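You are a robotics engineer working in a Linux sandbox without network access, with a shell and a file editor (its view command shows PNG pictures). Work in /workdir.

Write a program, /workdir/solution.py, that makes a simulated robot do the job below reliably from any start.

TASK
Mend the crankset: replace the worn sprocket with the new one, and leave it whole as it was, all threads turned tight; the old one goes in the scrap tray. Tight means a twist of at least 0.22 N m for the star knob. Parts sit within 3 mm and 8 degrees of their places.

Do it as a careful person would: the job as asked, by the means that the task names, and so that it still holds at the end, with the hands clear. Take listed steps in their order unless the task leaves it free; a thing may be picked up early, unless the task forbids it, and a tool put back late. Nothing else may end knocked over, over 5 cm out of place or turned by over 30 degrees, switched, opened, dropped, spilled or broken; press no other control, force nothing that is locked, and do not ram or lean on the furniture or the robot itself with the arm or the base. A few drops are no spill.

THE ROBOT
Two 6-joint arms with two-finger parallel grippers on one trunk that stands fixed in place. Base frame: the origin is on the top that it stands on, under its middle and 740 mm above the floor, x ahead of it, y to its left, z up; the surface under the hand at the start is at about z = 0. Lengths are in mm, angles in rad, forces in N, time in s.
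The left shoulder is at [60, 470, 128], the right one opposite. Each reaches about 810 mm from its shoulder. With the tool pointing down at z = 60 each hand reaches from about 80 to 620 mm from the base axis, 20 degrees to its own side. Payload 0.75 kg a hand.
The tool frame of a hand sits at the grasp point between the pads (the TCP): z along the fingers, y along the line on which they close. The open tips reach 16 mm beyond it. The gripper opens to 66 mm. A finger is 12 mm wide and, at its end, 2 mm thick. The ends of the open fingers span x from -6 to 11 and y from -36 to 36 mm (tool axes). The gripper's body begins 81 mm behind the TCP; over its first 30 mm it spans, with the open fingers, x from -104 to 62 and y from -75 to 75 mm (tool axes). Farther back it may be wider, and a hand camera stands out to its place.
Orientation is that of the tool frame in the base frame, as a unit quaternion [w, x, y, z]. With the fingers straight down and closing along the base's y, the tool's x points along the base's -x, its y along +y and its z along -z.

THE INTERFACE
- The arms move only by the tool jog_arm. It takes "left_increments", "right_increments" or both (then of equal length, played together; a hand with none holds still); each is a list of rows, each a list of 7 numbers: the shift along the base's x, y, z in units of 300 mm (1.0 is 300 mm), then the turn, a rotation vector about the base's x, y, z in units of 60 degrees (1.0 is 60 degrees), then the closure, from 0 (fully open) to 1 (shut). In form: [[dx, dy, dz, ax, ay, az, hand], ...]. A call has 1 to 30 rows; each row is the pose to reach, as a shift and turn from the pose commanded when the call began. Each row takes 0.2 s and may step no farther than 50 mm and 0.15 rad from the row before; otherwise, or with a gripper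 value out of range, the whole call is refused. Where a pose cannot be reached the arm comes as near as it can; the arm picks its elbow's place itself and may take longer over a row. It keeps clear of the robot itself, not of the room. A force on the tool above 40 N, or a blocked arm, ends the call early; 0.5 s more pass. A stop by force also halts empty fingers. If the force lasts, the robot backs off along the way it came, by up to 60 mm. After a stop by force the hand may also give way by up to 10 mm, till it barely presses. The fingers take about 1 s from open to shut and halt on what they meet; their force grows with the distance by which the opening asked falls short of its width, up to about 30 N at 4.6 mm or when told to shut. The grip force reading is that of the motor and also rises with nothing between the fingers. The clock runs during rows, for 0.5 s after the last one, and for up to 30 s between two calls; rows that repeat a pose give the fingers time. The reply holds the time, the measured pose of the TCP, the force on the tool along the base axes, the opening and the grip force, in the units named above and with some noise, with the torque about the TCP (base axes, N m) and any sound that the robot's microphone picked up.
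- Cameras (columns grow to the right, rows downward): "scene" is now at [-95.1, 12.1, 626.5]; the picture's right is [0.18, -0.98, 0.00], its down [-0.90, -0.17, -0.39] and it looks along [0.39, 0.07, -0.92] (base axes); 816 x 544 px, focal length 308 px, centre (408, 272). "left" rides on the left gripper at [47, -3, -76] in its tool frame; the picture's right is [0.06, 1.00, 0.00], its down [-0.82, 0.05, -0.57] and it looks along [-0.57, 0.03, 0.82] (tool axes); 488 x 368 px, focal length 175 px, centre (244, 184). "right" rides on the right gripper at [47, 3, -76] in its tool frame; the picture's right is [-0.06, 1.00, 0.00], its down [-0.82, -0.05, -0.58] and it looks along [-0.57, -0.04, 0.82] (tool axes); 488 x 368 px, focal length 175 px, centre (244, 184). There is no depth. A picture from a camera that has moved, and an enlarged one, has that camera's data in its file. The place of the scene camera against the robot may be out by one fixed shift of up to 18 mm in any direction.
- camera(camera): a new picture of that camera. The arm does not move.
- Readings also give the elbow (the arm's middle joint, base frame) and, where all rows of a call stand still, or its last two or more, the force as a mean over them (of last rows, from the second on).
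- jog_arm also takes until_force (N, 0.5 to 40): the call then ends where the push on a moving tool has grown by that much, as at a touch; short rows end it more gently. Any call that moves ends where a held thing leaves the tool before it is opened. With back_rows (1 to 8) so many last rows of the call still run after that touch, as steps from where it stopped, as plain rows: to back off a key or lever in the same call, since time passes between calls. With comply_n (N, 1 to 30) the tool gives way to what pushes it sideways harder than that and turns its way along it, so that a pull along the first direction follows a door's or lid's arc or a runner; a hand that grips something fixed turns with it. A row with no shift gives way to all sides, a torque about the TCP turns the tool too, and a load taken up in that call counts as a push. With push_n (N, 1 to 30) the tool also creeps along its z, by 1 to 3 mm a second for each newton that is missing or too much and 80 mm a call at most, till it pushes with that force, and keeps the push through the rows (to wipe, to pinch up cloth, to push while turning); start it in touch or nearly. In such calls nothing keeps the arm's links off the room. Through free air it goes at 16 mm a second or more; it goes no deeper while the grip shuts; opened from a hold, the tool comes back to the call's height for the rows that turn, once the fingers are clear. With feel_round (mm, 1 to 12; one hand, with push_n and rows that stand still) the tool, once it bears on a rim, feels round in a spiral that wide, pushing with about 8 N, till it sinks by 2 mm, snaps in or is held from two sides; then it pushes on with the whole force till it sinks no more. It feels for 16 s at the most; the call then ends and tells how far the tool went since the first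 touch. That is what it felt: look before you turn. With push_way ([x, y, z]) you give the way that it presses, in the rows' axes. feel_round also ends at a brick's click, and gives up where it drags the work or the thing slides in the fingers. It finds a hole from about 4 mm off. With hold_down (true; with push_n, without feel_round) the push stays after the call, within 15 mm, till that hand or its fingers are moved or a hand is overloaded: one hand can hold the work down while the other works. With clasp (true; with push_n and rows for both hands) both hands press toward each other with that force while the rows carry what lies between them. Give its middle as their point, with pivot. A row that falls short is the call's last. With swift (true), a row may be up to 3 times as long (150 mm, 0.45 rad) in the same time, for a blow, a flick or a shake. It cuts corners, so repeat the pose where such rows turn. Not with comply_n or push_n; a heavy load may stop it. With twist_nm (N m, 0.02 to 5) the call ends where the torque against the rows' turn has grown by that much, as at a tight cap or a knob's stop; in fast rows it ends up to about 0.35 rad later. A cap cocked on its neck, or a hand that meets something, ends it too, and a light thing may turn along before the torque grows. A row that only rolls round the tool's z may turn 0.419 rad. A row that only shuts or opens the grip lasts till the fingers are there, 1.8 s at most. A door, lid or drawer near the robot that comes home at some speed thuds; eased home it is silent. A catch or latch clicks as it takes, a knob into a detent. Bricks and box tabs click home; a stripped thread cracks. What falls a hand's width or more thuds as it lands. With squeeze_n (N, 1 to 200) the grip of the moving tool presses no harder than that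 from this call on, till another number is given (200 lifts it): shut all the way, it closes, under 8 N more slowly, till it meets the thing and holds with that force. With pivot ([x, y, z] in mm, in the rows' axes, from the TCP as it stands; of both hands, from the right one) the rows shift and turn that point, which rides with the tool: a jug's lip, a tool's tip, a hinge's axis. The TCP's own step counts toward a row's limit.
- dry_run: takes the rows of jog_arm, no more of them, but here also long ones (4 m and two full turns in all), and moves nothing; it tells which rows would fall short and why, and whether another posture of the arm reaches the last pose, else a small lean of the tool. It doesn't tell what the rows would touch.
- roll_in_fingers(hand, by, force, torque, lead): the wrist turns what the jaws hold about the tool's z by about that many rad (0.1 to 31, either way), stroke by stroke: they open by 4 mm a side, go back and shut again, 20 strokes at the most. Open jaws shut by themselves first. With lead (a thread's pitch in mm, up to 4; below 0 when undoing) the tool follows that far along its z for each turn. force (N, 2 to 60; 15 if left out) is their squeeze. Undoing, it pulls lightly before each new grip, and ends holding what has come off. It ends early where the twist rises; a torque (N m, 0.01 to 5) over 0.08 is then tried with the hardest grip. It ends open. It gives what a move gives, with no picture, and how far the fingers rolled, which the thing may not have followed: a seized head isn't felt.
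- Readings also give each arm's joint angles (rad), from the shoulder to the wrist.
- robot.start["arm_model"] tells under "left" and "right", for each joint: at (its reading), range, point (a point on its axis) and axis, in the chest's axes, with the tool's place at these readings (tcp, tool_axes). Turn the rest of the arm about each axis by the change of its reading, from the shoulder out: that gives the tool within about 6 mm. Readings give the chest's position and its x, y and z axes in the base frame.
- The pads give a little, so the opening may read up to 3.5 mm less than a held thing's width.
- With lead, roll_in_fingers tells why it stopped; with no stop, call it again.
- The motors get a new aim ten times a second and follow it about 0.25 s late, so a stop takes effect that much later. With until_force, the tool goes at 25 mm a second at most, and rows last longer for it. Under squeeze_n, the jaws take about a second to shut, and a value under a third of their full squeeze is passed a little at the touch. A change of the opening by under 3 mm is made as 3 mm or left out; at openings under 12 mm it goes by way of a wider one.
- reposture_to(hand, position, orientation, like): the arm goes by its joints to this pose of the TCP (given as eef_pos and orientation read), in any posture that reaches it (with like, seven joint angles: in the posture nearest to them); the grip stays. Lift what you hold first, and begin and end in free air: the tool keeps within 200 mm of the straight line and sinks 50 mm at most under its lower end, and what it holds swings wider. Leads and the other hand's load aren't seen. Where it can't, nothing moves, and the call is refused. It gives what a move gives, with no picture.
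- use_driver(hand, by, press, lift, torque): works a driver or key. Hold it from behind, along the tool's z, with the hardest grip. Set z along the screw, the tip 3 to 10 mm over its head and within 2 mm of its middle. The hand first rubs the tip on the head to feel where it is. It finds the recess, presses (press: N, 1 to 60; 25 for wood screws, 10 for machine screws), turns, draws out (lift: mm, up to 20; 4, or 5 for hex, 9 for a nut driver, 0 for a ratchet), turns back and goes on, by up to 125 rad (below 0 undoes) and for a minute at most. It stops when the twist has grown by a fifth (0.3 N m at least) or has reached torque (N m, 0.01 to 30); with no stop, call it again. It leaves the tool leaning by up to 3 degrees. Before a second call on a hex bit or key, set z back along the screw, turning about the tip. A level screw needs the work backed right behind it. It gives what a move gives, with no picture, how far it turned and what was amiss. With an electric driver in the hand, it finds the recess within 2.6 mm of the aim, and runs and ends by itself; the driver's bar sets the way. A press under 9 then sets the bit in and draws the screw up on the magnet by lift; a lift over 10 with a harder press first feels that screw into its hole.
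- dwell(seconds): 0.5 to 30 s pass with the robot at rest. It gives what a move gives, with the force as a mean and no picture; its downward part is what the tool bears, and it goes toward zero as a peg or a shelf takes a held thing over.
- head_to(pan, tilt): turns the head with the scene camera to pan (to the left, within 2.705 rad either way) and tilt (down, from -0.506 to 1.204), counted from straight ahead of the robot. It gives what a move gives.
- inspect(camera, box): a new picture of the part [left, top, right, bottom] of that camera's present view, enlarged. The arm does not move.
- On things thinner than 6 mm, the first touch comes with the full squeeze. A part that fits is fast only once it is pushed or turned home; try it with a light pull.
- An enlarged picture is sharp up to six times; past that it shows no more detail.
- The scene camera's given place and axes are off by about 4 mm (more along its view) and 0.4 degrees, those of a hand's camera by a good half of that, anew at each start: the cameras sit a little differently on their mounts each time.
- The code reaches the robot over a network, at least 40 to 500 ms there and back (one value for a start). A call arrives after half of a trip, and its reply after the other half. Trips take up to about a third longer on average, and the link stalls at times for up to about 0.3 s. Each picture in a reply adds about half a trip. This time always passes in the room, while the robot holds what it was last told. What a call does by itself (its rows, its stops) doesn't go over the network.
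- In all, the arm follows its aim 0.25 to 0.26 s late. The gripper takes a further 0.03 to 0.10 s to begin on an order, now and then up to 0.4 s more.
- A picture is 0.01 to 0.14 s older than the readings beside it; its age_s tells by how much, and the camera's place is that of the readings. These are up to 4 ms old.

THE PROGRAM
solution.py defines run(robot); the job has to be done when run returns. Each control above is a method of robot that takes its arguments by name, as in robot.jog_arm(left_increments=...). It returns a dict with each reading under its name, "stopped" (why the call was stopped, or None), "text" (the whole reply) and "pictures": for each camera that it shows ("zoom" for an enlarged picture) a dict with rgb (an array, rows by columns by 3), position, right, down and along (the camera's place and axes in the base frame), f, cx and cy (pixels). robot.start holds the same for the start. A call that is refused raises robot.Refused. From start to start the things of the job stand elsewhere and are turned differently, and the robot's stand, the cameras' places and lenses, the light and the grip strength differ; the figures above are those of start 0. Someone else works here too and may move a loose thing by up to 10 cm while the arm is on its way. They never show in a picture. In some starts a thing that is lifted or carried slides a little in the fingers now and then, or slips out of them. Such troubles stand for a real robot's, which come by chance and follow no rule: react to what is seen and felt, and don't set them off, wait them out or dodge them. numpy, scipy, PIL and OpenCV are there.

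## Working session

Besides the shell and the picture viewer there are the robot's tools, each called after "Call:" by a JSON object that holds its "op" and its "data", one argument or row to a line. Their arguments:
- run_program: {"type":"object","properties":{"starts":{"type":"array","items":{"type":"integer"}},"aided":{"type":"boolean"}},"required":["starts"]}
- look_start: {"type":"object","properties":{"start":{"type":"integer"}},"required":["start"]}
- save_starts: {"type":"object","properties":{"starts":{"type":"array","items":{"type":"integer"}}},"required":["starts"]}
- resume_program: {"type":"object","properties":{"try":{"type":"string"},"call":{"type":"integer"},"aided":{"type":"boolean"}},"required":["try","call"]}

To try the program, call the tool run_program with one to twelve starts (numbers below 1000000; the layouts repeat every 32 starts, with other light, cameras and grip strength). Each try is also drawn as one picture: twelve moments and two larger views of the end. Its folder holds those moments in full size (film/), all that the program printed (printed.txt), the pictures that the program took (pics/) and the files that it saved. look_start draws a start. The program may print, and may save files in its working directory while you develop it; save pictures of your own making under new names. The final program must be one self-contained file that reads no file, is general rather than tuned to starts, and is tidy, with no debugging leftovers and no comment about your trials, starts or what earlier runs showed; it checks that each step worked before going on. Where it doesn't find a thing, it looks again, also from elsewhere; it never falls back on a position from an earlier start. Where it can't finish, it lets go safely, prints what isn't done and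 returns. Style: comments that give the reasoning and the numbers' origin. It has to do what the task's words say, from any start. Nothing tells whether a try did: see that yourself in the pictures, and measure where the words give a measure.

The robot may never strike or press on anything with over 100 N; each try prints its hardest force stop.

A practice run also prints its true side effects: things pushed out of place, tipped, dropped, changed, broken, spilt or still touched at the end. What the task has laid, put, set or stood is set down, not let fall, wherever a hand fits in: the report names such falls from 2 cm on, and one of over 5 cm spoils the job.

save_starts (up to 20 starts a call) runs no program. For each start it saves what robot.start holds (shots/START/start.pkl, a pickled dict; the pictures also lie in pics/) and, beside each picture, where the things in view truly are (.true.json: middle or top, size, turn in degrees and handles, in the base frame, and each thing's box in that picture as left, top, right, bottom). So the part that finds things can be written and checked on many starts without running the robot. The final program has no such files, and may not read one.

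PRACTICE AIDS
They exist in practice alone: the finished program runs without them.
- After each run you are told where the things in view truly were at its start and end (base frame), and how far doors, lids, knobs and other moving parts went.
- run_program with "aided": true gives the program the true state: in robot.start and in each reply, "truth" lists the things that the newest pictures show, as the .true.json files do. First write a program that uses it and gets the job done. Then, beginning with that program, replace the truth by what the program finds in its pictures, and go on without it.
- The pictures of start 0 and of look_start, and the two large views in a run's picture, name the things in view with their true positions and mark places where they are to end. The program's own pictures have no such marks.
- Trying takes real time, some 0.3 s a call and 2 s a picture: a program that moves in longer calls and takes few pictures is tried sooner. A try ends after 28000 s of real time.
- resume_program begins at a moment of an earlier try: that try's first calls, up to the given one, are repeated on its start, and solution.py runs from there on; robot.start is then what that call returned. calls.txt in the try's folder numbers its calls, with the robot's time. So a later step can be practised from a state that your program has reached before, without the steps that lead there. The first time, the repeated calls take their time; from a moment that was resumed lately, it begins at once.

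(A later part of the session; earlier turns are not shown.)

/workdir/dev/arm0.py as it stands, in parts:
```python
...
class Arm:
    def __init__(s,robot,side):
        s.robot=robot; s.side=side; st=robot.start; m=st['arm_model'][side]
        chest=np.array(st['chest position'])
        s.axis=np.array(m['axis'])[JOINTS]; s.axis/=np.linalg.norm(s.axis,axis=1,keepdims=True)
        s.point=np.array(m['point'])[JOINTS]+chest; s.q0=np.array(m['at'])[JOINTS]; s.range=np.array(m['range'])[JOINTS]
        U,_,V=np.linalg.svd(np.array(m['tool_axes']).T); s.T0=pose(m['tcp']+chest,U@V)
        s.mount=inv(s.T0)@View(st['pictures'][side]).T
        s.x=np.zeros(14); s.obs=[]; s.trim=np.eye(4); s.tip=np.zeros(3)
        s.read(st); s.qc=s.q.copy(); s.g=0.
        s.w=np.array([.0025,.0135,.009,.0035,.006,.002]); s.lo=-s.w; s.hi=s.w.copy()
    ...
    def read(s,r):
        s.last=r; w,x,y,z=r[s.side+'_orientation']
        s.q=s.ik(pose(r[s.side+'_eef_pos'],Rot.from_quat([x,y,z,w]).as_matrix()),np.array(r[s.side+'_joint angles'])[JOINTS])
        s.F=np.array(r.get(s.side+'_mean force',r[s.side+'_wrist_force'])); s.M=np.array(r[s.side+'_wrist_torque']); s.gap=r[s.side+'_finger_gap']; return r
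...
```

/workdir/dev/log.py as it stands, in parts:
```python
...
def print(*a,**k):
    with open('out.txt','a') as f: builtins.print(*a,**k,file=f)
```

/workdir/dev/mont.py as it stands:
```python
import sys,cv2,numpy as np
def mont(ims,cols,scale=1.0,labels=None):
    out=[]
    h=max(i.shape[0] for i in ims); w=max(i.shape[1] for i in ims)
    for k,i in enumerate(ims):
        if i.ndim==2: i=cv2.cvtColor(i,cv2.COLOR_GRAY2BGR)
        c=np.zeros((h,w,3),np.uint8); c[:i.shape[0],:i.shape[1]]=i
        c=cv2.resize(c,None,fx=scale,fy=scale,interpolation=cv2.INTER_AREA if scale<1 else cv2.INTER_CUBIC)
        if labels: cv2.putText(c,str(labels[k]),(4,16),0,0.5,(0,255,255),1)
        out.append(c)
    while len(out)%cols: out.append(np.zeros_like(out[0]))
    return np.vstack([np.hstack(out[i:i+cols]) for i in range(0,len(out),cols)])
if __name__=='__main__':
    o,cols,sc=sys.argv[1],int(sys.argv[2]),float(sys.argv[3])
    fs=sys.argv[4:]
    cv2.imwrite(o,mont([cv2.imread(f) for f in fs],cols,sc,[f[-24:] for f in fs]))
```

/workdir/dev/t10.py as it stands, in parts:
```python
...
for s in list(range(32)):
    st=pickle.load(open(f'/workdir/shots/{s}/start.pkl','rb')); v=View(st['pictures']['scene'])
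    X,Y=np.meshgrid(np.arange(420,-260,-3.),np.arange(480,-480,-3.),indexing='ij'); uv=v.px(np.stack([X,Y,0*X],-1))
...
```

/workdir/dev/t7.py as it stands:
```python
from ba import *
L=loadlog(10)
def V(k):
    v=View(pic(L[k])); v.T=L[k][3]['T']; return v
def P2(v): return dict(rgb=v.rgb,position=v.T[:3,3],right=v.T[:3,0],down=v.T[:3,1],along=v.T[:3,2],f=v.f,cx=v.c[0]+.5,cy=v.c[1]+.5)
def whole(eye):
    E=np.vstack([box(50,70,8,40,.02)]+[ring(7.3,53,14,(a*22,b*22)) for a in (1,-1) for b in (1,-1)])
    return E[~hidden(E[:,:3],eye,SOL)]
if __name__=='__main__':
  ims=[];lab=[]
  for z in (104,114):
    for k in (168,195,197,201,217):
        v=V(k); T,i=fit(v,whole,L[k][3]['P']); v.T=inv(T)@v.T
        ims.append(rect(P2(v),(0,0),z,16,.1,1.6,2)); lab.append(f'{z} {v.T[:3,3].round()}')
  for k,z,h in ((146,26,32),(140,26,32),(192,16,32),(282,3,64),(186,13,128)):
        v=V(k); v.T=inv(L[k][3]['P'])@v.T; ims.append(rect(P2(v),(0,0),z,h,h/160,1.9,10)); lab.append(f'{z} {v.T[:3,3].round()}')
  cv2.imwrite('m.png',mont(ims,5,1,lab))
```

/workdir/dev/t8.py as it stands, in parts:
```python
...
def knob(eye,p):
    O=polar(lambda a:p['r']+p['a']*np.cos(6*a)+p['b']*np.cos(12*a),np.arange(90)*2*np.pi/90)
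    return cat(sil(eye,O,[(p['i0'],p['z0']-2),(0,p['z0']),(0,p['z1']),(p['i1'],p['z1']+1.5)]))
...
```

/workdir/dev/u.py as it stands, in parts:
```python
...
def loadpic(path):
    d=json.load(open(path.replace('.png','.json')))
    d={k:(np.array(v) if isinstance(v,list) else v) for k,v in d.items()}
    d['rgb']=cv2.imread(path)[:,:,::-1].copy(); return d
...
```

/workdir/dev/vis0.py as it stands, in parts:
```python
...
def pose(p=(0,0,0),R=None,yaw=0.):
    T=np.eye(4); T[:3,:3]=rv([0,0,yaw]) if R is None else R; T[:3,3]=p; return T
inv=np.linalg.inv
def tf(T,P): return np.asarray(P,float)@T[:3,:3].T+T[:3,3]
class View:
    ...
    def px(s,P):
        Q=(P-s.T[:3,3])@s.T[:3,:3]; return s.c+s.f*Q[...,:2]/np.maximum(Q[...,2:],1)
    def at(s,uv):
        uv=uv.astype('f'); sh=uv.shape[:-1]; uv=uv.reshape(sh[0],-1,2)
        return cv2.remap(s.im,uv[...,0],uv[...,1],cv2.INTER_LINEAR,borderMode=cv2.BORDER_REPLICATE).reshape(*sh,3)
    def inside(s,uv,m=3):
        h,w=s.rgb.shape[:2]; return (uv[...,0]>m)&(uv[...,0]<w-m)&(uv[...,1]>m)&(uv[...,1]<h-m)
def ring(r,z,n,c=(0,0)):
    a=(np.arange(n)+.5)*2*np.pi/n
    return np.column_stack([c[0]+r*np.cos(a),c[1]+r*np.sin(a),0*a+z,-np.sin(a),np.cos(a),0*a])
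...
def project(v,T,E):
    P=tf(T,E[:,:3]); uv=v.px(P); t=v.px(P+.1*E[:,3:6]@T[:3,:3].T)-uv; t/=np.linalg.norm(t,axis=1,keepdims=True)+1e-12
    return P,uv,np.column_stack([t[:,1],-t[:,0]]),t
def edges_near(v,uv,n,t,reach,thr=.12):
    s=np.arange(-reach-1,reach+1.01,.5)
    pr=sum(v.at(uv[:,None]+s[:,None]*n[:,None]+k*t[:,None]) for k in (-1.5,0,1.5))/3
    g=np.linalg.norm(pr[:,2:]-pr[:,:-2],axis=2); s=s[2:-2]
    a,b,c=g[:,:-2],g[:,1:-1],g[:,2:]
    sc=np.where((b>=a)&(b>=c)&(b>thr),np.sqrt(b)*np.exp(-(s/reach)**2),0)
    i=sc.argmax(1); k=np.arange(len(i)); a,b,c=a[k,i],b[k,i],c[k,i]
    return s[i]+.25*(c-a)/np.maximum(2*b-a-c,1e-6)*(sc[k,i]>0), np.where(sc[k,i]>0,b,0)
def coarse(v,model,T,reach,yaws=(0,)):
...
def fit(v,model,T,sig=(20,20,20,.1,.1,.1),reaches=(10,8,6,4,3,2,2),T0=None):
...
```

View /workdir/dev/m.png

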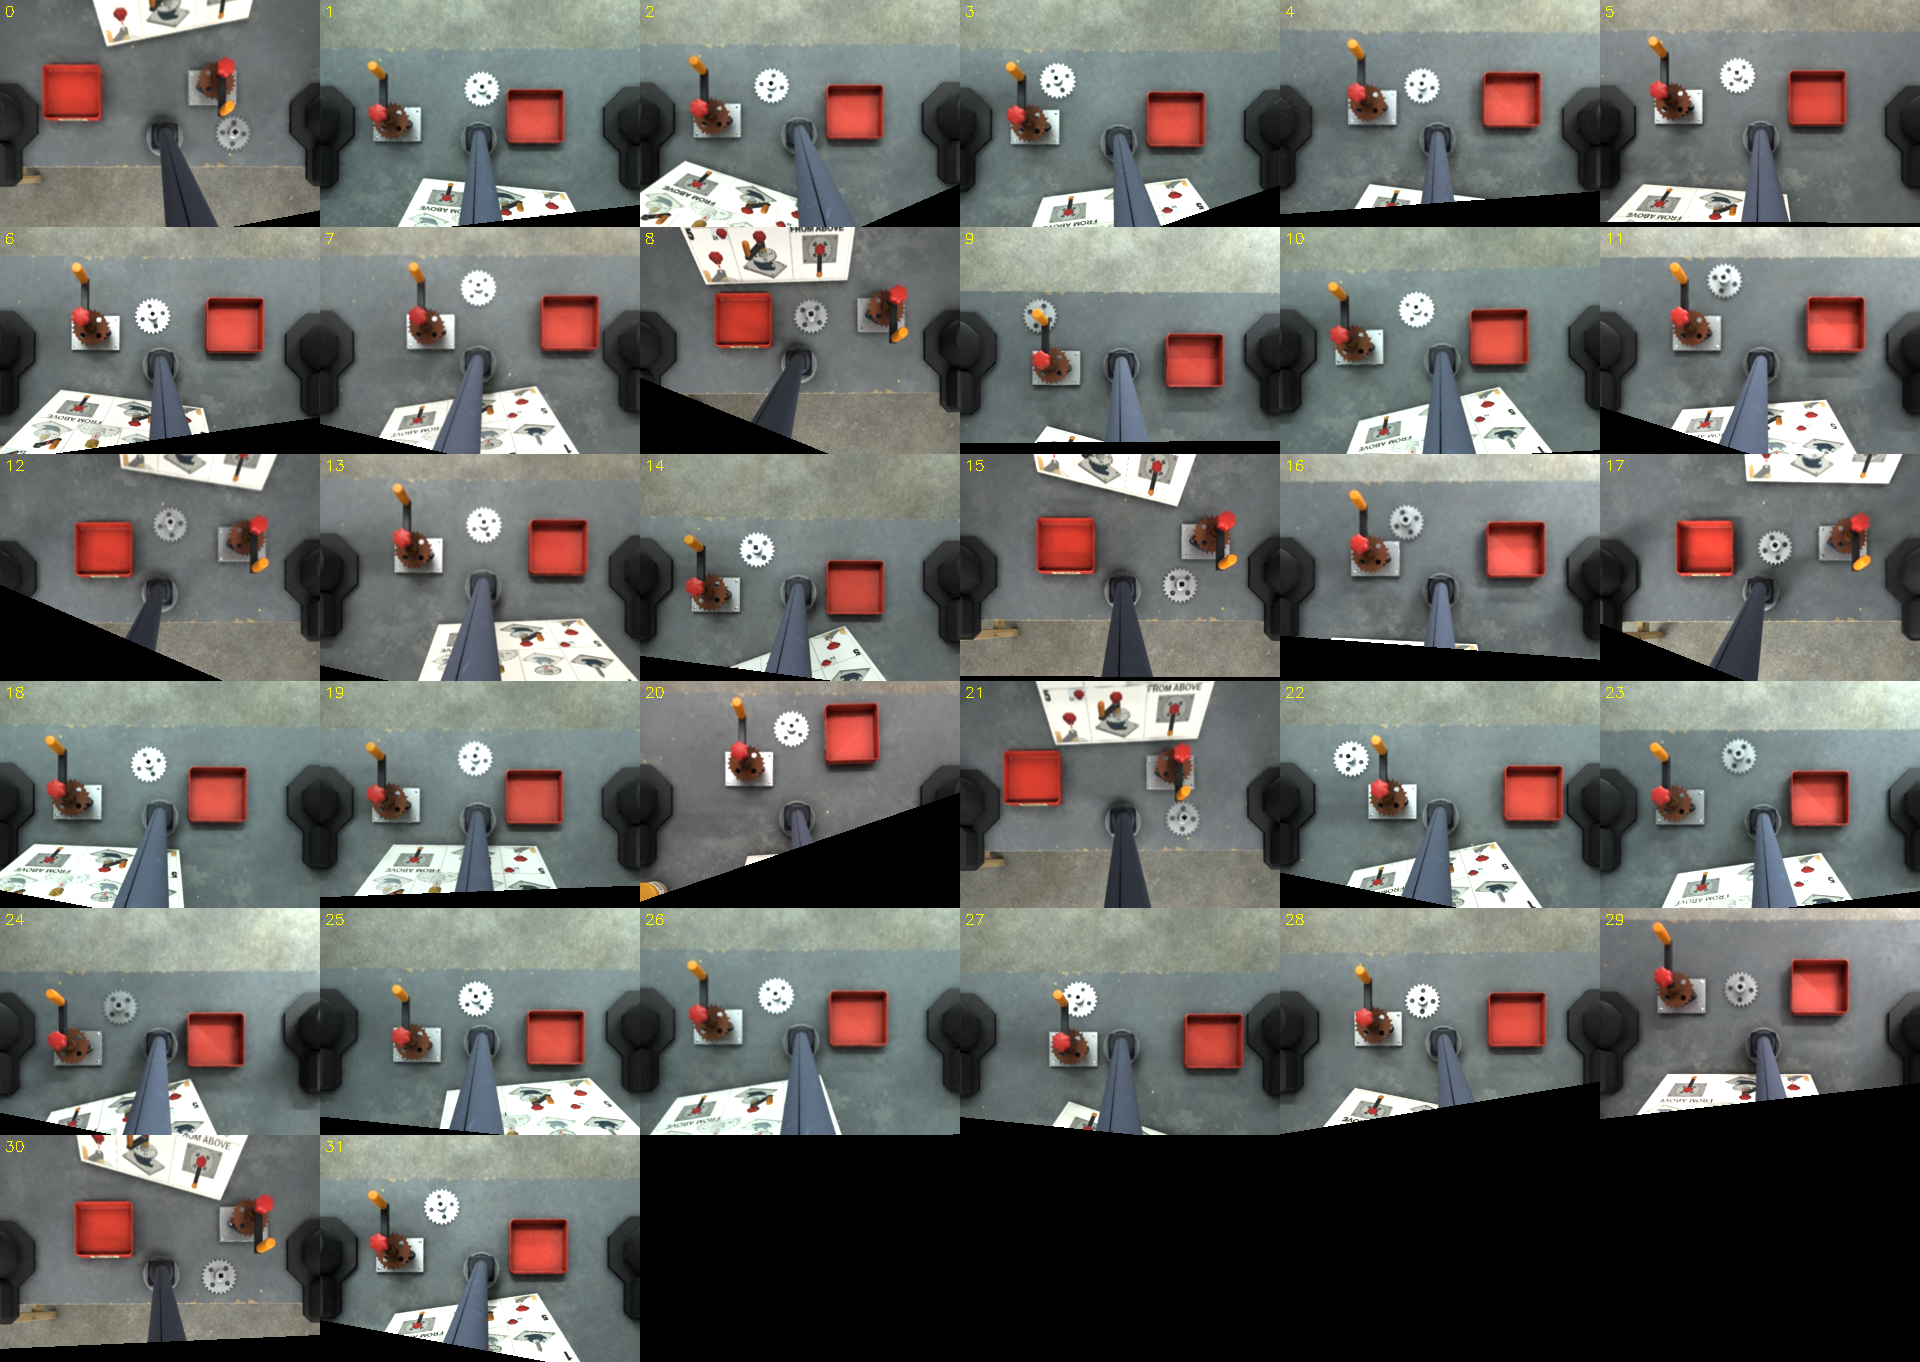

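```bash
cd /workdir/dev && cat > t11.py <<'E'
from u import *
o=[]
for f in glob.glob('/workdir/runs/*/pics/*.png'):
    im=cv2.imread(f).astype(float)+8; a=np.log(im[...,2]/im[...,1]); b=np.log(im[...,1]/im[...,0])
    m=(a>.42)&(b>.7)
    if m.sum()>600 and not m[-2:].any() and not m[:2].any(): o.append((m.sum(),f))
o.sort(reverse=True); print(o[:9])
cv2.imwrite('m.png',mont([cv2.imread(f) for _,f in o[:6]],3,.8,[f[13:] for _,f in o[:6]]))
E
python3 t11.py
```

```text
[(np.int64(11199), '/workdir/runs/004_start0/pics/005_zoom.png'), (np.int64(3259), '/workdir/runs/005_start0/pics/115_zoom.png'), (np.int64(2952), '/workdir/runs/007_start4/pics/015_zoom.png'), (np.int64(2938), '/workdir/runs/007_start4/pics/017_zoom.png'), (np.int64(2914), '/workdir/runs/007_start4/pics/020_zoom.png'), (np.int64(2635), '/workdir/runs/010_start0/pics/233_zoom.png'), (np.int64(2504), '/workdir/runs/010_start0/pics/288_zoom.png'), (np.int64(2393), '/workdir/runs/007_start1/pics/020_zoom.png'), (np.int64(2367), '/workdir/runs/007_start1/pics/017_zoom.png')]
```

View /workdir/dev/m.png

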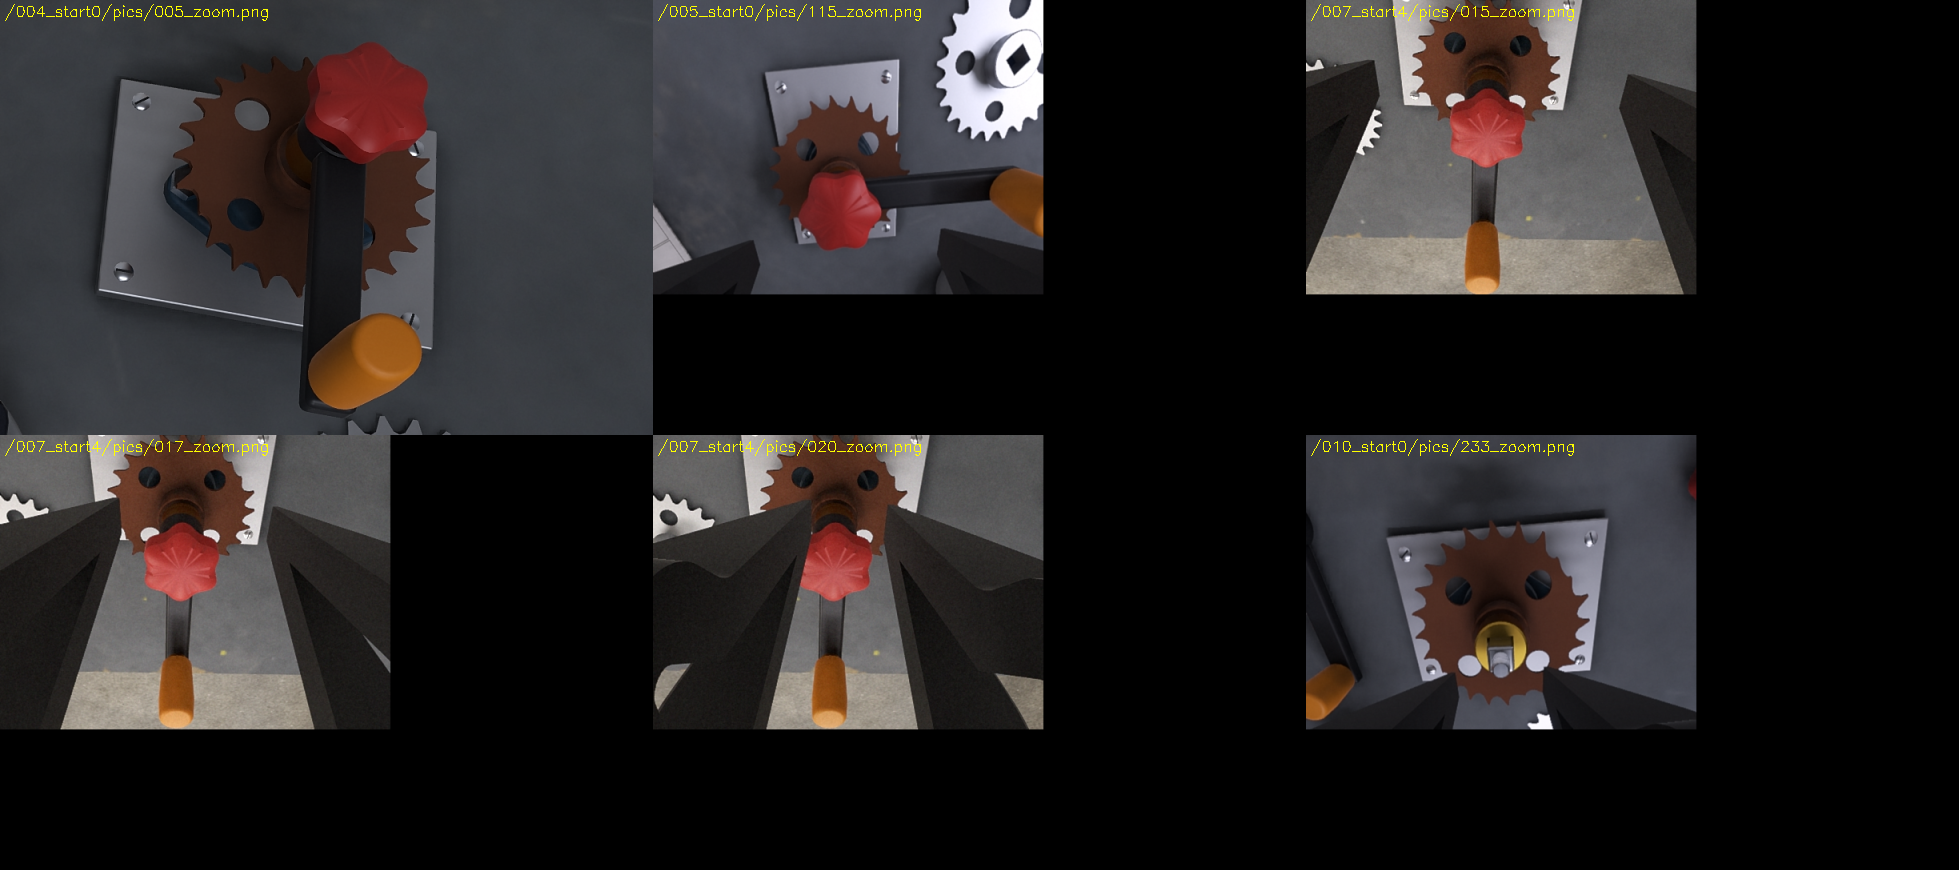

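```bash
cd /workdir/dev && cat > t12.py <<'E'
from t7 import *
def turned(eye,prof,n,c=(0,0)):
    P=np.vstack([ring(r,z,72,c)[:,:3] for r,z in prof]); d=P-eye; ax=d.mean(0); ax/=np.linalg.norm(ax)
    B=np.linalg.svd(ax[None])[2][1:]; u=d@B.T/(d@ax)[:,None]
    k=cv2.convexHull((u*1000).astype('f'),returnPoints=False).ravel(); k=np.roll(k,-P[k,2].argmin()); k=np.r_[k,k[0]]
    s=np.r_[0,np.cumsum(np.linalg.norm(np.diff(u[k],axis=0),axis=1))]; at=lambda t:np.column_stack([np.interp(t%1*s[-1],s,P[k,i]) for i in range(3)])
    t=np.arange(n)/n; T=at(t+.005)-at(t-.005); return np.hstack([at(t),T/np.linalg.norm(T,axis=1,keepdims=True)])
prof=lambda x:[(x[0],x[1]),(x[2],x[3]),(x[4],x[5]),(x[6],x[7]),(x[8],x[9])]
x=np.array([9,14,10,18,11,40,10.3,62,8.5,66]); vs=[]
for f,c,y in [('004_start0/pics/005',(150,-140,0),np.pi),('007_start4/pics/015',(100,190,0),0),('007_start1/pics/015',(50,240,0),0),('007_start0/pics/015',(150,-140,0),np.pi),('005_start0/pics/115',(150,-140,0),np.pi)]:
    v=View(loadpic(f'../runs/{f}_zoom.png')); T=coarse(v,whole,pose(c,yaw=y),70,np.radians([-6,-3,0,3,6]))
    m=lambda e:np.vstack([whole(e),turned(e,[(r,z+89) for r,z in prof(x)],40,(100,0))])
    T,i=fit(v,whole,T); T,i=fit(v,m,T); print(i['q']); vs.append((v,T@pose([0,0,89])))
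x0=x.copy()
for reach in (6,4,3):
    O=[]
    for v,T in vs:
        P,uv,n,t=project(v,T,turned(tf(inv(T),v.T[:3,3]),prof(x),80,(100,0))); d,g=edges_near(v,uv,n,t,reach); O.append((uv+d[:,None]*n)[(g>.3)&v.inside(uv)])
    def res(x):
        o=[]
        for (v,T),U in zip(vs,O):
            h=cv2.convexHull(v.px(tf(T,np.vstack([ring(r,z,72,(100,0))[:,:3] for r,z in prof(x)]))).astype('f')); o+=[cv2.pointPolygonTest(h,tuple(map(float,u)),True) for u in U]
        return np.r_[o,(x-x0)*.3]
    s=least_squares(res,x,diff_step=3e-3,loss='cauchy'); x=s.x; print(x,np.median(abs(s.fun)))
import pickle
for s in range(32):
    st=pickle.load(open(f'/workdir/shots/{s}/start.pkl','rb')); print(s,np.round(st['left_eef_pos']),np.round(st['right_eef_pos']),np.round(st['chest position']),np.round(st['pictures']['scene']['position']),end=' | ' if s%2==0 else '\n')
print(st['arm_model']['left'])
E
python3 t12.py
```

```text
0.8258426966292135
0.875
0.8354430379746836Traceback (most recent call last):
  File "/workdir/dev/t12.py", line 11, in <module>
    v=View(loadpic(f'../runs/{f}_zoom.png')); T=coarse(v,whole,pose(c,yaw=y),70,np.radians([-6,-3,0,3,6]))
           ~~~~~~~^^^^^^^^^^^^^^^^^^^^^^^^^
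  File "/workdir/dev/u.py", line 6, in loadpic
    d=json.load(open(path.replace('.png','.json')))
                ~~~~^^^^^^^^^^^^^^^^^^^^^^^^^^^^^^
FileNotFoundError: [Errno 2] No such file or directory: '../runs/007_start0/pics/015_zoom.json'
```

```bash
cd /workdir/dev && sed -i "s#('007_start0/pics/015',(150,-140,0),np.pi),##" t12.py && python3 t12.py
```

```text
0.8258426966292135
0.875
0.8354430379746836
0.8602941176470589
[10.351 17.403 10.    18.    11.221 48.264 10.304 62.528  8.72  66.142] 0.7831990479685096
[10.389 17.825 10.    18.    11.24  48.972 10.278 62.399  8.862 66.036] 0.6778240565911886
[10.334 17.836 10.    18.    11.239 48.837 10.297 62.129  8.85  66.047] 0.5907659845890778
0 [300. 470. 326.] [ 301. -410.  323.] [ -0.   0. 128.] [-95.  12. 626.] | 1 [320. 485. 326.] [ 300. -470.  326.] [ -0.   0. 128.] [-90.   8. 630.]
2 [318. 332. 313.] [ 300. -470.  325.] [ -0.  -0. 128.] [-102.   25.  624.] | 3 [355. 380. 284.] [ 300. -470.  326.] [  0.   0. 128.] [-100.   20.  624.]
4 [356. 436. 327.] [ 300. -470.  325.] [  0.  -0. 128.] [-83.   6. 635.] | 5 [263. 378. 359.] [ 300. -470.  326.] [  0.  -0. 128.] [-96.  -0. 625.]
6 [321. 474. 284.] [ 300. -470.  325.] [ -0.  -0. 128.] [-96.   9. 625.] | 7 [280. 219. 313.] [ 300. -470.  325.] [  0.   0. 128.] [-94. -15. 628.]
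8 [300. 470. 325.] [ 265. -325.  360.] [  0.   0. 128.] [-98. -25. 627.] | 9 [332. 428. 284.] [ 300. -470.  325.] [ -0.   0. 128.] [-97.   0. 624.]
10 [348. 380. 284.] [ 300. -470.  325.] [  0.   0. 128.] [-92.   3. 628.] | 11 [280. 312. 363.] [ 300. -470.  326.] [  0.   0. 128.] [-100.  -19.  624.]
12 [397. 470. 280.] [ 288. -304.  284.] [  0.  -0. 128.] [-91. -30. 634.] | 13 [362. 385. 318.] [ 300. -470.  326.] [  0.  -0. 128.] [-99. -14. 624.]
14 [299. 363. 284.] [ 300. -470.  326.] [ -0.   0. 128.] [-98.  -8. 624.] | 15 [396. 470. 280.] [ 391. -443.  284.] [  0.  -0. 128.] [-97.  -0. 624.]
16 [287. 391. 337.] [ 300. -470.  325.] [ -0.   0. 128.] [-78.  -6. 640.] | 17 [300. 470. 326.] [ 288. -365.  346.] [  0.  -0. 128.] [-101.  -23.  624.]
18 [305. 393. 346.] [ 300. -470.  325.] [  0.   0. 128.] [-98. -12. 624.] | 19 [289. 373. 284.] [ 300. -470.  325.] [ -0.   0. 128.] [-88.   3. 631.]
20 [296. 297. 318.] [ 300. -470.  326.] [  0.   0. 128.] [-79.  28. 645.] | 21 [397. 471. 306.] [ 353. -404.  311.] [ -0.  -0. 128.] [-97.   1. 624.]
22 [313. 348. 341.] [ 300. -470.  325.] [ -0.   0. 128.] [-98. -12. 624.] | 23 [282. 309. 311.] [ 301. -470.  325.] [ -0.  -0. 128.] [-98.   8. 624.]
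24 [369. 400. 314.] [ 300. -470.  326.] [  0.  -0. 128.] [-98. -12. 624.] | 25 [302. 450. 284.] [ 300. -470.  325.] [ -0.  -0. 128.] [-97.  -6. 624.]
26 [236. 346. 380.] [ 300. -470.  325.] [  0.   0. 128.] [-95.   3. 626.] | 27 [308. 381. 349.] [ 300. -470.  325.] [  0.  -0. 128.] [-98.  -6. 624.]
28 [317. 487. 284.] [ 300. -470.  325.] [ -0.   0. 128.] [-88.  12. 632.] | 29 [296. 387. 284.] [ 300. -470.  325.] [  0.  -0. 128.] [-86.   8. 633.]
30 [396. 471. 280.] [ 286. -386.  284.] [ -0.  -0. 128.] [-94.   3. 626.] | 31 [349. 368. 284.] [ 300. -470.  326.] [ -0.   0. 128.] [-92. -13. 629.]
{'at': [0.34016, -0.15324, 0.00017, 1.55718, 0.0, 1.74812, 0.34016], 'range': [[-3.05433, 3.05433], [-1.81514, 1.22173], [0.0, 0.0], [0.03491, 3.10669], [-3.05433, 3.05433], [-1.8326, 2.19911], [-3.05433, 3.05433]], 'point': [[60.0, 470.0, -48.0], [60.0, 470.0, 0.0], [60.0, 470.0, 0.0], [72.3, 465.7, 305.6], [258.2, 399.9, 338.8], [351.2, 367.0, 355.4], [350.1, 367.3, 250.7]], 'axis': [[0.0, 0.0, -1.0], [0.3336, 0.9427, 0.0], [0.0, 0.0, 0.0], [0.3336, 0.9427, 0.0], [-0.9296, 0.329, -0.1661], [0.3336, 0.9427, 0.0001], [0.0099, -0.0036, 0.9999]], 'slides': [False, False, False, False, False, False, False], 'tcp': [349.3, 367.7, 155.7], 'tool_axes': [[-1.0, -0.0009, 0.0091], [-0.0008, 1.0, 0.0036], [-0.0091, 0.0036, -1.0]]}
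```

```bash
mkdir -p /workdir/src && cd /workdir/src && cat > 1_geometry.py <<'E'
"""Replace the worn sprocket of a crankset and put the old one in the scrap tray.

The arm on the crankset's side unscrews the star knob, lays knob, crank, spacer and worn
sprocket on bare spots of the bench, builds the stack up again with the new sprocket and
tightens the knob. The other arm takes the worn sprocket over from the bench between them.

The square holes have only 0.3 mm of play a side, far less than the arms' error. So each
arm is first calibrated with its own camera, every part is located by fitting its outline
to the pictures, and the last fraction of a millimetre is found by feel.

Units are mm, rad, N and N m. Poses are 4 x 4 matrices, in the base frame unless said
otherwise. Sizes of parts and fingers were measured in enlarged pictures.
"""
import cv2
import numpy as np
from numpy.linalg import inv, norm
from scipy.optimize import least_squares
from scipy.spatial.transform import Rotation


class GiveUp(Exception):
    """A step failed in spite of its retries."""


# ---------------------------------------------------------------------------- geometry

def rotation(vector):
    return Rotation.from_rotvec(vector).as_matrix()


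def rotvec(matrix):
    return Rotation.from_matrix(matrix[:3, :3]).as_rotvec()


def pose(place=(0, 0, 0), axes=None, yaw=0.0):
    T = np.eye(4)
    T[:3, :3] = rotation([0, 0, yaw]) if axes is None else axes
    T[:3, 3] = place
    return T


def downward(place, yaw):
    """Pose of a hand with the fingers straight down; its camera looks toward `yaw`."""
    return pose(place, yaw=yaw) @ np.diag([-1.0, 1, -1, 1])


def raised(T, by):
    return pose([0, 0, by]) @ T


def at_height(T, z):
    return raised(T, z - T[2, 3])


def apply(T, points):
    return np.asarray(points, float) @ T[:3, :3].T + T[:3, 3]


def yaw_of(T):
    """Turn about the vertical. It is read off the y axis, which `downward` leaves alone."""
    return np.arctan2(-T[0, 1], T[1, 1])


def tilt_of(T):
    return np.arccos(np.clip(T[2, 2], -1, 1))


def apart(A, B):
    """Horizontal distance between two poses."""
    return norm(A[:2, 3] - B[:2, 3])


def wrap(angle, period=2 * np.pi):
    return (angle + period / 2) % period - period / 2


def nearest_rotation(matrix):
    """Axes are given rounded, so they have to be made orthonormal again."""
    u, _, v = np.linalg.svd(matrix)
    return u @ v


E
cat > 2_shapes.py <<'E'
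# ------------------------------------------------------------------------------ shapes
# An outline is an array of edge points, one row (x, y, z, tangent) each, in the frame of
# its thing and as seen from the point `eye`. A part's frame has its origin under the
# middle of its hole. The stand's frame lies on the bench under the shaft, x along the crank.

SHOULDER = 104.0    # top of the square shaft over the bench
STUD_TOP = 115.0    # top of the M8 stud on it
PITCH = 1.25        # of an M8 thread
HOLE = 6.3          # half the width of the parts' square holes
TRAY_FLOOR = 4.0


def ring(radius, z, n, centre=(0, 0)):
    a = (np.arange(n) + 0.5) * 2 * np.pi / n
    return np.column_stack([centre[0] + radius * np.cos(a), centre[1] + radius * np.sin(a),
                            np.full(n, z), -np.sin(a), np.cos(a), np.zeros(n)])


def line(a, b, n, margin=0.08):
    a, b = np.array(a, float), np.array(b, float)
    t = np.linspace(margin, 1 - margin, n)[:, None]
    return np.hstack([a + t * (b - a), np.tile((b - a) / norm(b - a), (n, 1))])


def rectangle(half_x, half_y, z, n, margin=0.15):
    c = [(half_x, -half_y, z), (half_x, half_y, z), (-half_x, half_y, z), (-half_x, -half_y, z)]
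    return np.vstack([line(c[i - 1], c[i], n, margin) for i in range(4)])


def polar_curve(radius, angles):
    def points(a):
        return np.column_stack([radius(a) * np.cos(a), radius(a) * np.sin(a), 0 * a])
    tangents = points(angles + 1e-4) - points(angles - 1e-4)
    return np.hstack([points(angles), tangents / norm(tangents, axis=1, keepdims=True)])


def wall_edge(eye, plan, profile):
    """Silhouette of a wall with an anticlockwise ground plan and a profile of (inset, z)."""
    outward = np.column_stack([plan[:, 4], -plan[:, 3]])
    inset, z = np.array(profile, float).T
    offset = ((plan[:, :2] - eye[:2]) * outward).sum(1)
    k = ((offset[:, None] - inset) / (eye[2] - z)).argmax(1)
    return np.column_stack([plan[:, :2] - outward * inset[k, None], z[k], plan[:, 3:]])


def turned_edge(eye, profile, n, centre=(0, 0)):
    """Silhouette of a convex turned body with a profile of (radius, z)."""
    points = np.vstack([ring(r, z, 72, centre)[:, :3] for r, z in profile])
    rays = points - eye
    basis = np.linalg.svd(rays.mean(0)[None])[2]
    flat = rays @ basis[1:].T / (rays @ basis[0])[:, None]
    hull = cv2.convexHull(np.float32(flat * 1000), returnPoints=False).ravel()
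    hull = np.r_[hull, hull[0]]
    length = np.r_[0, np.cumsum(norm(np.diff(flat[hull], axis=0), axis=1))]

    def along(t):
        return np.column_stack([np.interp(t % 1 * length[-1], length, c) for c in points[hull].T])
    t = np.arange(n) / n
    tangents = along(t + 0.005) - along(t - 0.005)
    return np.hstack([along(t), tangents / norm(tangents, axis=1, keepdims=True)])


def unhidden(eye, edges, cylinders):
    """The edge points that none of the upright cylinders (x, y, r, bottom, top) covers."""
    rays = eye - edges[:, :3]
    slope = rays[:, :2] / rays[:, 2:]
    seen = np.ones(len(edges), bool)
    for x, y, r, bottom, top in cylinders:
        low, high = np.maximum(bottom - edges[:, 2], 0.2), top - edges[:, 2]
        offset = edges[:, :2] - [x, y]
        rise = np.clip(-(offset * slope).sum(1) / ((slope ** 2).sum(1) + 1e-9), low, high)
        seen &= (high <= low) | (norm(offset + slope * rise[:, None], axis=1) > r)
    return edges[seen]


def square_hole(eye, height):
    """The hole's upper rim and as much of the lower one as shows through it."""
    lower = rectangle(HOLE, HOLE, 0, 8)
    at_top = lower[:, :2] + height / eye[2] * (eye[:2] - lower[:, :2])
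    return np.vstack([rectangle(HOLE, HOLE, height, 10), lower[(abs(at_top) < HOLE - 0.4).all(1)]])


def knob_outline(eye):
    star = polar_curve(lambda a: 20.1 + 1.73 * np.cos(6 * a), np.arange(90) * np.pi / 45)
    return wall_edge(eye, star, [(2, 12.7), (0, 14.7), (0, 26.2), (1.1, 27.7)])


def spacer_outline(eye):
    return np.vstack([square_hole(eye, 18),
                      turned_edge(eye, [(12, 0), (13, 1), (13, 17), (12, 18)], 56)])


def crank_outline(eye):
    bar = np.vstack([line((18, -8.8, 0), (80, -8.8, 0), 16), line((80, 8.8, 0), (18, 8.8, 0), 16)])
    handle = [(10.3, 17.8), (11.2, 48.8), (10.3, 62.2), (8.8, 66)]
    return np.vstack([square_hole(eye, 16), wall_edge(eye, bar, [(0, 4), (0, 13.6)]),
                      turned_edge(eye, [(13.4, 0), (14, 0.6), (14, 15.4), (13.4, 16)], 48),
                      turned_edge(eye, handle, 60, (100, 0))])


def sprocket_outline(eye):
    """What both sprockets share: the hub and four round holes in the 3 mm disc."""
    holes = np.vstack([ring(7.5, 0, 20, (x, y)) for x in (-21.92, 21.92) for y in (-21.92, 21.92)])
    holes = wall_edge(eye, holes * [1, 1, 1, -1, -1, 1], [(0, 0), (0, 3)])
    return np.vstack([unhidden(eye, holes, [(0, 0, 17, 0, 21)]),
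                      rectangle(HOLE, HOLE, 21, 10), ring(15.6, 20.6, 24)])


def new_sprocket_outline(eye):
    def radius(angle):
        return np.interp(abs(wrap(angle * 12 / np.pi, 1)), [0, 0.04, 0.29, 0.5], [52, 52, 46, 45])
    on_teeth = (np.arange(24)[:, None] + [-0.24, -0.15, 0.15, 0.24, 0.5]).ravel() * np.pi / 12
    return np.vstack([sprocket_outline(eye),
                      wall_edge(eye, polar_curve(radius, on_teeth), [(0, 0), (0, 3)])])


def tray_outline(eye):
    return wall_edge(eye, rectangle(75, 80, 0, 24, 0.1), [(0, 0), (0, 32)])


def finger_outline(gap):
    """The fingertips' edges in the tool frame."""
    g = gap / 2
    corners = np.array([(10.1, g + 13.2, -4), (6, g + 4.7, 16), (6, g, 16), (-3.1, g, 16),
                        (-10.8, g + 2.2, -4)])
    return np.vstack([line(c[i], c[i + 1], 15)
                      for c in (corners, corners * [1, -1, 1]) for i in (0, 2, 3)])


class Part:
    """A loose thing: its shape, how it is held, and where it is now."""

    def __init__(self, name, outline, body, period, colour, seat=0, grip=(0, 0, 0), width=0):
        self.name = name
        self.outline = outline
        self.body = np.array(body, float)   # upright cylinders (x, y, r, bottom, top)
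        self.period = period                # the turn after which it looks the same
        self.colour = colour                # its colour patch: name, radius, place on the part
        self.seat = seat                    # height of its underside on the shaft
        self.grip = np.array(grip, float)   # where the TCP goes
        self.width = width                  # between the fingers
        self.pose = None
        self.place = "bench"                # or "shaft", "hand", "tray"

    def hull(self):
        return np.vstack([ring(r, z, 12, (x, y))[:, :3]
                          for x, y, r, bottom, top in self.body for z in (bottom, top)])


def make_parts():
    """Knob, crank, spacer, worn and new sprocket, tray.

    The fingertips reach 16 mm beyond the TCP, so these grips leave them 2 to 5 mm over the
    bench or the sprocket's disc. The crank is held by its bar, near its centre of mass.
    """
    sprocket = dict(body=[(0, 0, 52, 0, 3), (0, 0, 16, 0, 21)], period=np.pi / 2, seat=50,
                    grip=(0, 0, 22), width=32)
    crank = [(0, 0, 14, 0, 16), (100, 0, 12, 3, 66)] + [(x, 0, 11, 3, 14) for x in range(20, 95, 10)]
    tray = [(x, y, 6, 0, 32) for x, y in rectangle(72, 77, 0, 16, 0)[:, :2]]
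    return (Part("star knob", knob_outline, [(0, 0, 22, 13, 28), (0, 0, 11, 0, 13)], np.pi / 3,
                 ("red", 19, (0, 0, 22)), 105, (0, 0, 21), 41),
            Part("crank", crank_outline, crank, 2 * np.pi,
                 ("yellow", 11, (100, 0, 45)), 89, (50, 0, 18), 18),
            Part("spacer", spacer_outline, [(0, 0, 13, 0, 18)], np.pi / 2,
                 ("yellow", 12, (0, 0, 12)), 71, (0, 0, 19), 26),
            Part("worn sprocket", sprocket_outline, colour=("rust", 46, (0, 0, 3)), **sprocket),
            Part("new sprocket", new_sprocket_outline, colour=("steel", 46, (0, 0, 3)), **sprocket),
            Part("scrap tray", tray_outline, tray, np.pi, ("red", 74, (0, 0, 20))))


def stand_outline(stack):
    """Outline of the stand with these parts on its shaft: its plate and the sprocket's holes."""
    bearing = [(0, 0, 30, 8, 36), (0, 34, 14, 8, 22), (0, -34, 14, 8, 22), (0, 0, 9, 8, STUD_TOP)]
    covers = bearing + [c + [0, 0, 1, p.seat, p.seat] for p in stack for c in p.body]
    edges = [rectangle(50, 70, 8, 40, 0.02)]
    if stack:
        edges += [ring(7.3, 53, 14, (x, y)) for x in (-22, 22) for y in (-22, 22)]
    return lambda eye: unhidden(eye, np.vstack(edges), covers)


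E
cat > 3_vision.py <<'E'
# ------------------------------------------------------------------------------ vision

class View:
    """A picture with its camera."""

    def __init__(self, picture):
        self.focal = picture["f"]
        self.centre = np.array([picture["cx"], picture["cy"]]) - 0.5
        axes = np.column_stack([picture["right"], picture["down"], picture["along"]])
        self.pose = pose(picture["position"], nearest_rotation(axes))
        # The square root evens out the grain between dark and bright areas.
        self.image = cv2.GaussianBlur(np.sqrt(np.float32(picture["rgb"]) + 4), (0, 0), 1.0)
        self.size = np.array(self.image.shape[1::-1])
        self.open = np.pad(np.ones(self.size[::-1] - 6, np.uint8), 3)

    def pixels(self, points):
        local = (points - self.pose[:3, 3]) @ self.pose[:3, :3]
        return self.centre + self.focal * local[..., :2] / np.maximum(local[..., 2:], 1)

    def colours(self, pixels):
        return cv2.remap(self.image, np.float32(pixels), None, cv2.INTER_LINEAR,
                         borderMode=cv2.BORDER_REPLICATE)

    def shows(self, pixels):
        index = np.clip(np.round(pixels), 0, self.size - 1).astype(int)
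        return self.open[index[..., 1], index[..., 0]] > 0

    def cover(self, points, convex=True):
        """Leave out what lies behind these points, such as a finger."""
        corners = np.int32(np.round(self.pixels(points)))
        cv2.fillPoly(self.open, [cv2.convexHull(corners) if convex else corners], 0)

    def project(self, outline, T):
        """The outline's visible points, with their pixels and normals in the picture."""
        edges = outline(apply(inv(T), self.pose[:3, 3]))
        edges = edges[self.shows(self.pixels(apply(T, edges[:, :3])))]
        pixels = self.pixels(apply(T, edges[:, :3]))
        along = self.pixels(apply(T, edges[:, :3] + 0.1 * edges[:, 3:])) - pixels
        along /= norm(along, axis=1, keepdims=True) + 1e-12
        return edges[:, :3], pixels, along[:, ::-1] * [1, -1]

    def box_round(self, points, most=4.0):
        """The box, in the picture's own proportions, to enlarge for these points."""
        pixels = np.clip(self.pixels(points), 0, self.size)
        low, high = pixels.min(0), pixels.max(0)
        size = np.round(self.size * np.clip(((high - low) / self.size).max(), 1 / most, 1))
        corner = np.round(np.clip((low + high - size) / 2, 0, self.size - size))
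        return [int(c) for c in np.r_[corner, corner + size]]

    def nearest_edges(self, pixels, normals, reach):
        """For each point the best edge within `reach` pixels along its normal, and its contrast."""
        steps = np.arange(-reach - 1, reach + 1.01, 0.5)
        across = pixels[:, None] + steps[:, None] * normals[:, None]
        along = normals[:, None, ::-1] * [-1, 1]
        profile = sum(self.colours(across + k * along) for k in (-1.5, 0, 1.5)) / 3
        slope = norm(profile[:, 2:] - profile[:, :-2], axis=2)
        before, here, after, steps = slope[:, :-2], slope[:, 1:-1], slope[:, 2:], steps[2:-2]
        peak = (here >= before) & (here >= after) & (here > 0.12)   # weaker ones are grain
        best = np.arange(len(pixels)), (peak * np.sqrt(here) * np.exp(-(steps / reach) ** 2)).argmax(1)
        between = 0.25 * (after - before) / np.maximum(2 * here - before - after, 1e-6)
        shift = (steps + peak * between)[best]
        return pixels + shift[:, None] * normals, (peak * here)[best]


def search(view, outline, guesses, reach):
    """Slide each guessed pose up to `reach` mm across the picture; give the best match."""
    camera = view.pose[:3, 3]
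    depth = max((guesses[0][:3, 3] - camera) @ view.pose[:3, 2], 30)
    span = int(min(reach * view.focal / depth, 100)) + 2
    gx, gy = cv2.Sobel(view.image, -1, 1, 0) / 8, cv2.Sobel(view.image, -1, 0, 1) / 8
    strength = []                           # of the edges in each of eight directions
    for a in np.arange(8) * np.pi / 8:
        c, s = np.float32(np.cos(a)), np.float32(np.sin(a))
        edge = np.clip(norm(gx * c + gy * s, axis=2) - 0.7 * norm(gy * c - gx * s, axis=2), 0, 0.5)
        edge = cv2.GaussianBlur(cv2.dilate(edge, np.ones((3, 3))), (0, 0), 1.5)
        strength.append(np.pad(edge * view.open, span))
    best_score, best = 0, guesses[0]
    for guess in guesses:
        for scale in (1, 0.95, 1.05):
            T = pose((scale - 1) * (guess[:3, 3] - camera)) @ guess
            points, pixels, normals = view.project(outline, T)
            directions = np.round(np.arctan2(normals[:, 1], normals[:, 0]) * 8 / np.pi) % 8
            score = np.zeros((2 * span + 1, 2 * span + 1), np.float32)
            for (x, y), k in zip(np.round(pixels).astype(int), directions.astype(int)):
                score += strength[k][y:y + 2 * span + 1, x:x + 2 * span + 1]
            _, top, _, where = cv2.minMaxLoc(score)
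            if top > best_score:
                depth = (apply(T, points).mean(0) - camera) @ view.pose[:3, 2]
                shift = (np.array(where) - span) * depth / view.focal
                best_score, best = top, pose(view.pose[:3, :2] @ shift) @ T
    return best


def refine(views, outline, T, doubt, expected=None, pivot=(0, 0, 0), reaches=(8, 6, 4, 3, 2, 2)):
    """Fit the pose T to the edges in the views; give it with the share of points that match.

    `doubt` says how far the shifts along and turns about the thing's own axes, at its point
    `pivot`, are likely to differ from `expected`. That settles what a picture leaves open.
    """
    expected = T if expected is None else expected
    stiffness = np.diag(1 / np.square(doubt))
    to_pivot = pose(pivot)
    for reach in reaches:
        matches = []
        for view in views:
            points, pixels, normals = view.project(outline, T)
            if len(points):
                matches.append((view, points, normals, *view.nearest_edges(pixels, normals, reach)))
        if sum(len(m[1]) for m in matches) < 20:
            return T, 0.0
        contrast = np.concatenate([m[4] for m in matches])
        levers = np.vstack([m[1] for m in matches]) - pivot

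        def misses(trial):
            return np.concatenate([((found - view.pixels(apply(trial, points))) * normals).sum(1)
                                   for view, points, normals, found, _ in matches])
        for _ in range(4):
            miss = misses(T)
            J = np.column_stack([(miss - misses(T @ pose(0.01 * e))) / 0.01 for e in np.eye(3)])
            J = np.hstack([J, np.cross(levers, J)])
            weight = np.minimum(contrast / 0.4, 1) / (1 + (miss / (0.3 * reach)) ** 2) ** 2
            weight /= (0.5 * reach) ** 2
            back = inv(T @ to_pivot) @ expected @ to_pivot
            step = np.linalg.solve(J.T @ (J * weight[:, None]) + stiffness,
                                   J.T @ (weight * miss) + stiffness @ np.r_[back[:3, 3], rotvec(back)])
            T = T @ to_pivot @ pose(step[:3], rotation(step[3:])) @ inv(to_pivot)
    dev_fit(matches, T, (contrast > 0) & (abs(misses(T)) < 1))  #DEV
    return T, np.mean((contrast > 0) & (abs(misses(T)) < 1))


# Maps of the bench have a cell every 3 mm and cover all that the arms reach from above.
CELL = 3.0
GRID = np.stack(np.meshgrid(np.arange(-330, 570, CELL), np.arange(-660, 660, CELL), indexing="ij"), -1)


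def cell_of(xy):
    index = np.round((np.asarray(xy)[..., :2] - GRID[0, 0]) / CELL).astype(int)
    index = np.clip(index, 0, np.array(GRID.shape[:2]) - 1)
    return index[..., 0], index[..., 1]


def disc(radius):
    n = int(radius / CELL)
    return np.uint8(np.hypot(*np.mgrid[-n:n + 1, -n:n + 1]) * CELL <= radius)


def distance_to(mask):
    return CELL * cv2.distanceTransform(np.uint8(~mask), cv2.DIST_L2, 5)


class TopView:
    """A picture redrawn from above for things at height z, in colours relative to the bench.

    Ratios to the bench's own colour cancel the light and the camera's colour cast.
    """

    def __init__(self, view, z, blur=0.5):
        pixels = view.pixels(np.dstack([GRID, np.full(GRID.shape[:2], z)]))
        ahead = (np.dstack([GRID, np.full(GRID.shape[:2], z)]) - view.pose[:3, 3]) @ view.pose[:3, 2]
        self.seen = view.shows(pixels) & (ahead > 20)
        logs = np.log(cv2.GaussianBlur(view.colours(pixels), (0, 0), blur) ** 2 + 4)
        # The strip between the two arms' feet is bench for certain.
        strip = self.seen & (abs(GRID[..., 0] - 70) < 120) & (abs(GRID[..., 1]) < 360)
        logs -= np.median(logs[strip] if strip.sum() > 500 else logs.reshape(-1, 3), axis=0)
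        self.light = logs[..., 1]
        self.redness, self.yellowness = logs[..., 0] - logs[..., 1], logs[..., 1] - logs[..., 2]

    def mask(self, colour):
        saturation = np.hypot(self.redness, self.yellowness)
        if colour == "steel":
            return self.seen & (saturation < 0.25) & (self.light > 0.18)
        # Hues lie at 4 to 14 degrees for knob and tray, 30 for rust, 60 to 78 for handle and brass.
        low, high, least = {"red": (-15, 19, 0.55), "rust": (19, 45, 0.3), "yellow": (48, 95, 0.4)}[colour]
        hue = np.degrees(np.arctan2(self.yellowness, self.redness))
        return self.seen & (hue > low) & (hue < high) & (saturation > least)

    def patches(self, colour, radius, count=5):
        """Places (x, y) of round patches of that colour and size, the likeliest first."""
        mask = np.float32(self.mask(colour))
        inner, middle, outer = [disc(r) for r in (radius, 1.3 * radius + 6, 1.3 * radius + 18)]
        within, near, wide = [cv2.filter2D(mask, -1, np.float32(k)) for k in (inner, middle, outer)]
        score = within / inner.sum() - (wide - near) / (int(outer.sum()) - int(middle.sum()))
        found = []
        while len(found) < count and score.max() > 0.25:
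            found.append(GRID.reshape(-1, 2)[score.argmax()])
            score[norm(GRID - found[-1], axis=2) < 1.5 * radius + 6] = 0
        return found

    def bare(self):
        """Where the empty bench shows. The floor beyond its edge is yellower by about 0.1."""
        alike = (abs(self.redness) < 0.1) & (abs(self.yellowness) < 0.055) & (abs(self.light + 0.1) < 0.42)
        specks = disc(7)
        return cv2.morphologyEx(np.uint8(alike & self.seen), cv2.MORPH_CLOSE, specks) > 0

    def printed(self):
        """Where a large white sheet with dark print shows: the standing instruction card."""
        white = np.uint8(self.seen & (self.light > 0.5))
        card = np.zeros_like(white)
        for contour in cv2.findContours(white, cv2.RETR_EXTERNAL, cv2.CHAIN_APPROX_SIMPLE)[0]:
            inside = cv2.fillPoly(np.zeros_like(white), [contour], 1) > 0
            longer_than_parts = CELL * max(cv2.minAreaRect(contour)[1]) > 170
            if longer_than_parts and (self.light[inside] < 0).sum() > 10:
                cv2.fillPoly(card, [cv2.convexHull(contour)], 1)
        return card > 0


E
cd ../dev && cat > t13.py <<'E'
from u import *
exec(''.join(open(f'/workdir/src/{f}.py').read() for f in ('1_geometry','2_shapes','3_vision')))
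def dev_fit(*a): pass
ims=[]; knob,crank,spacer,worn,new,tray=make_parts()
for s in list(range(30)):
    st=pickle.load(open(f'/workdir/shots/{s}/start.pkl','rb')); v=View(st['pictures']['scene'])
    t=TopView(v,0,1.5); im=np.clip(np.exp(t.light)*110*t.seen,0,255).astype('uint8'); im=np.dstack([im]*3)
    im[t.bare(),1]=200; im[TopView(v,0).printed(),0]=60
    for (c,r,z),col in zip([('red',19,127),('yellow',11,134),('rust',46,53),('steel',46,3),('red',74,20)],[(0,0,255),(0,160,255),(0,60,120),(255,0,0),(255,0,255)]):
        for k,p in enumerate(TopView(v,z).patches(c,r,3)):
            i,j=cell_of(p); cv2.circle(im,(int(j),int(i)),5 if k==0 else 2,col,-1)
    ims.append(im[::-1,::-1][40:280,60:380])
cv2.imwrite('m.png',mont(ims,6,1,list(range(32))))
E
time python3 t13.py
```

```text
real	0m8.511s
user	0m8.564s
sys	0m0.241s
```

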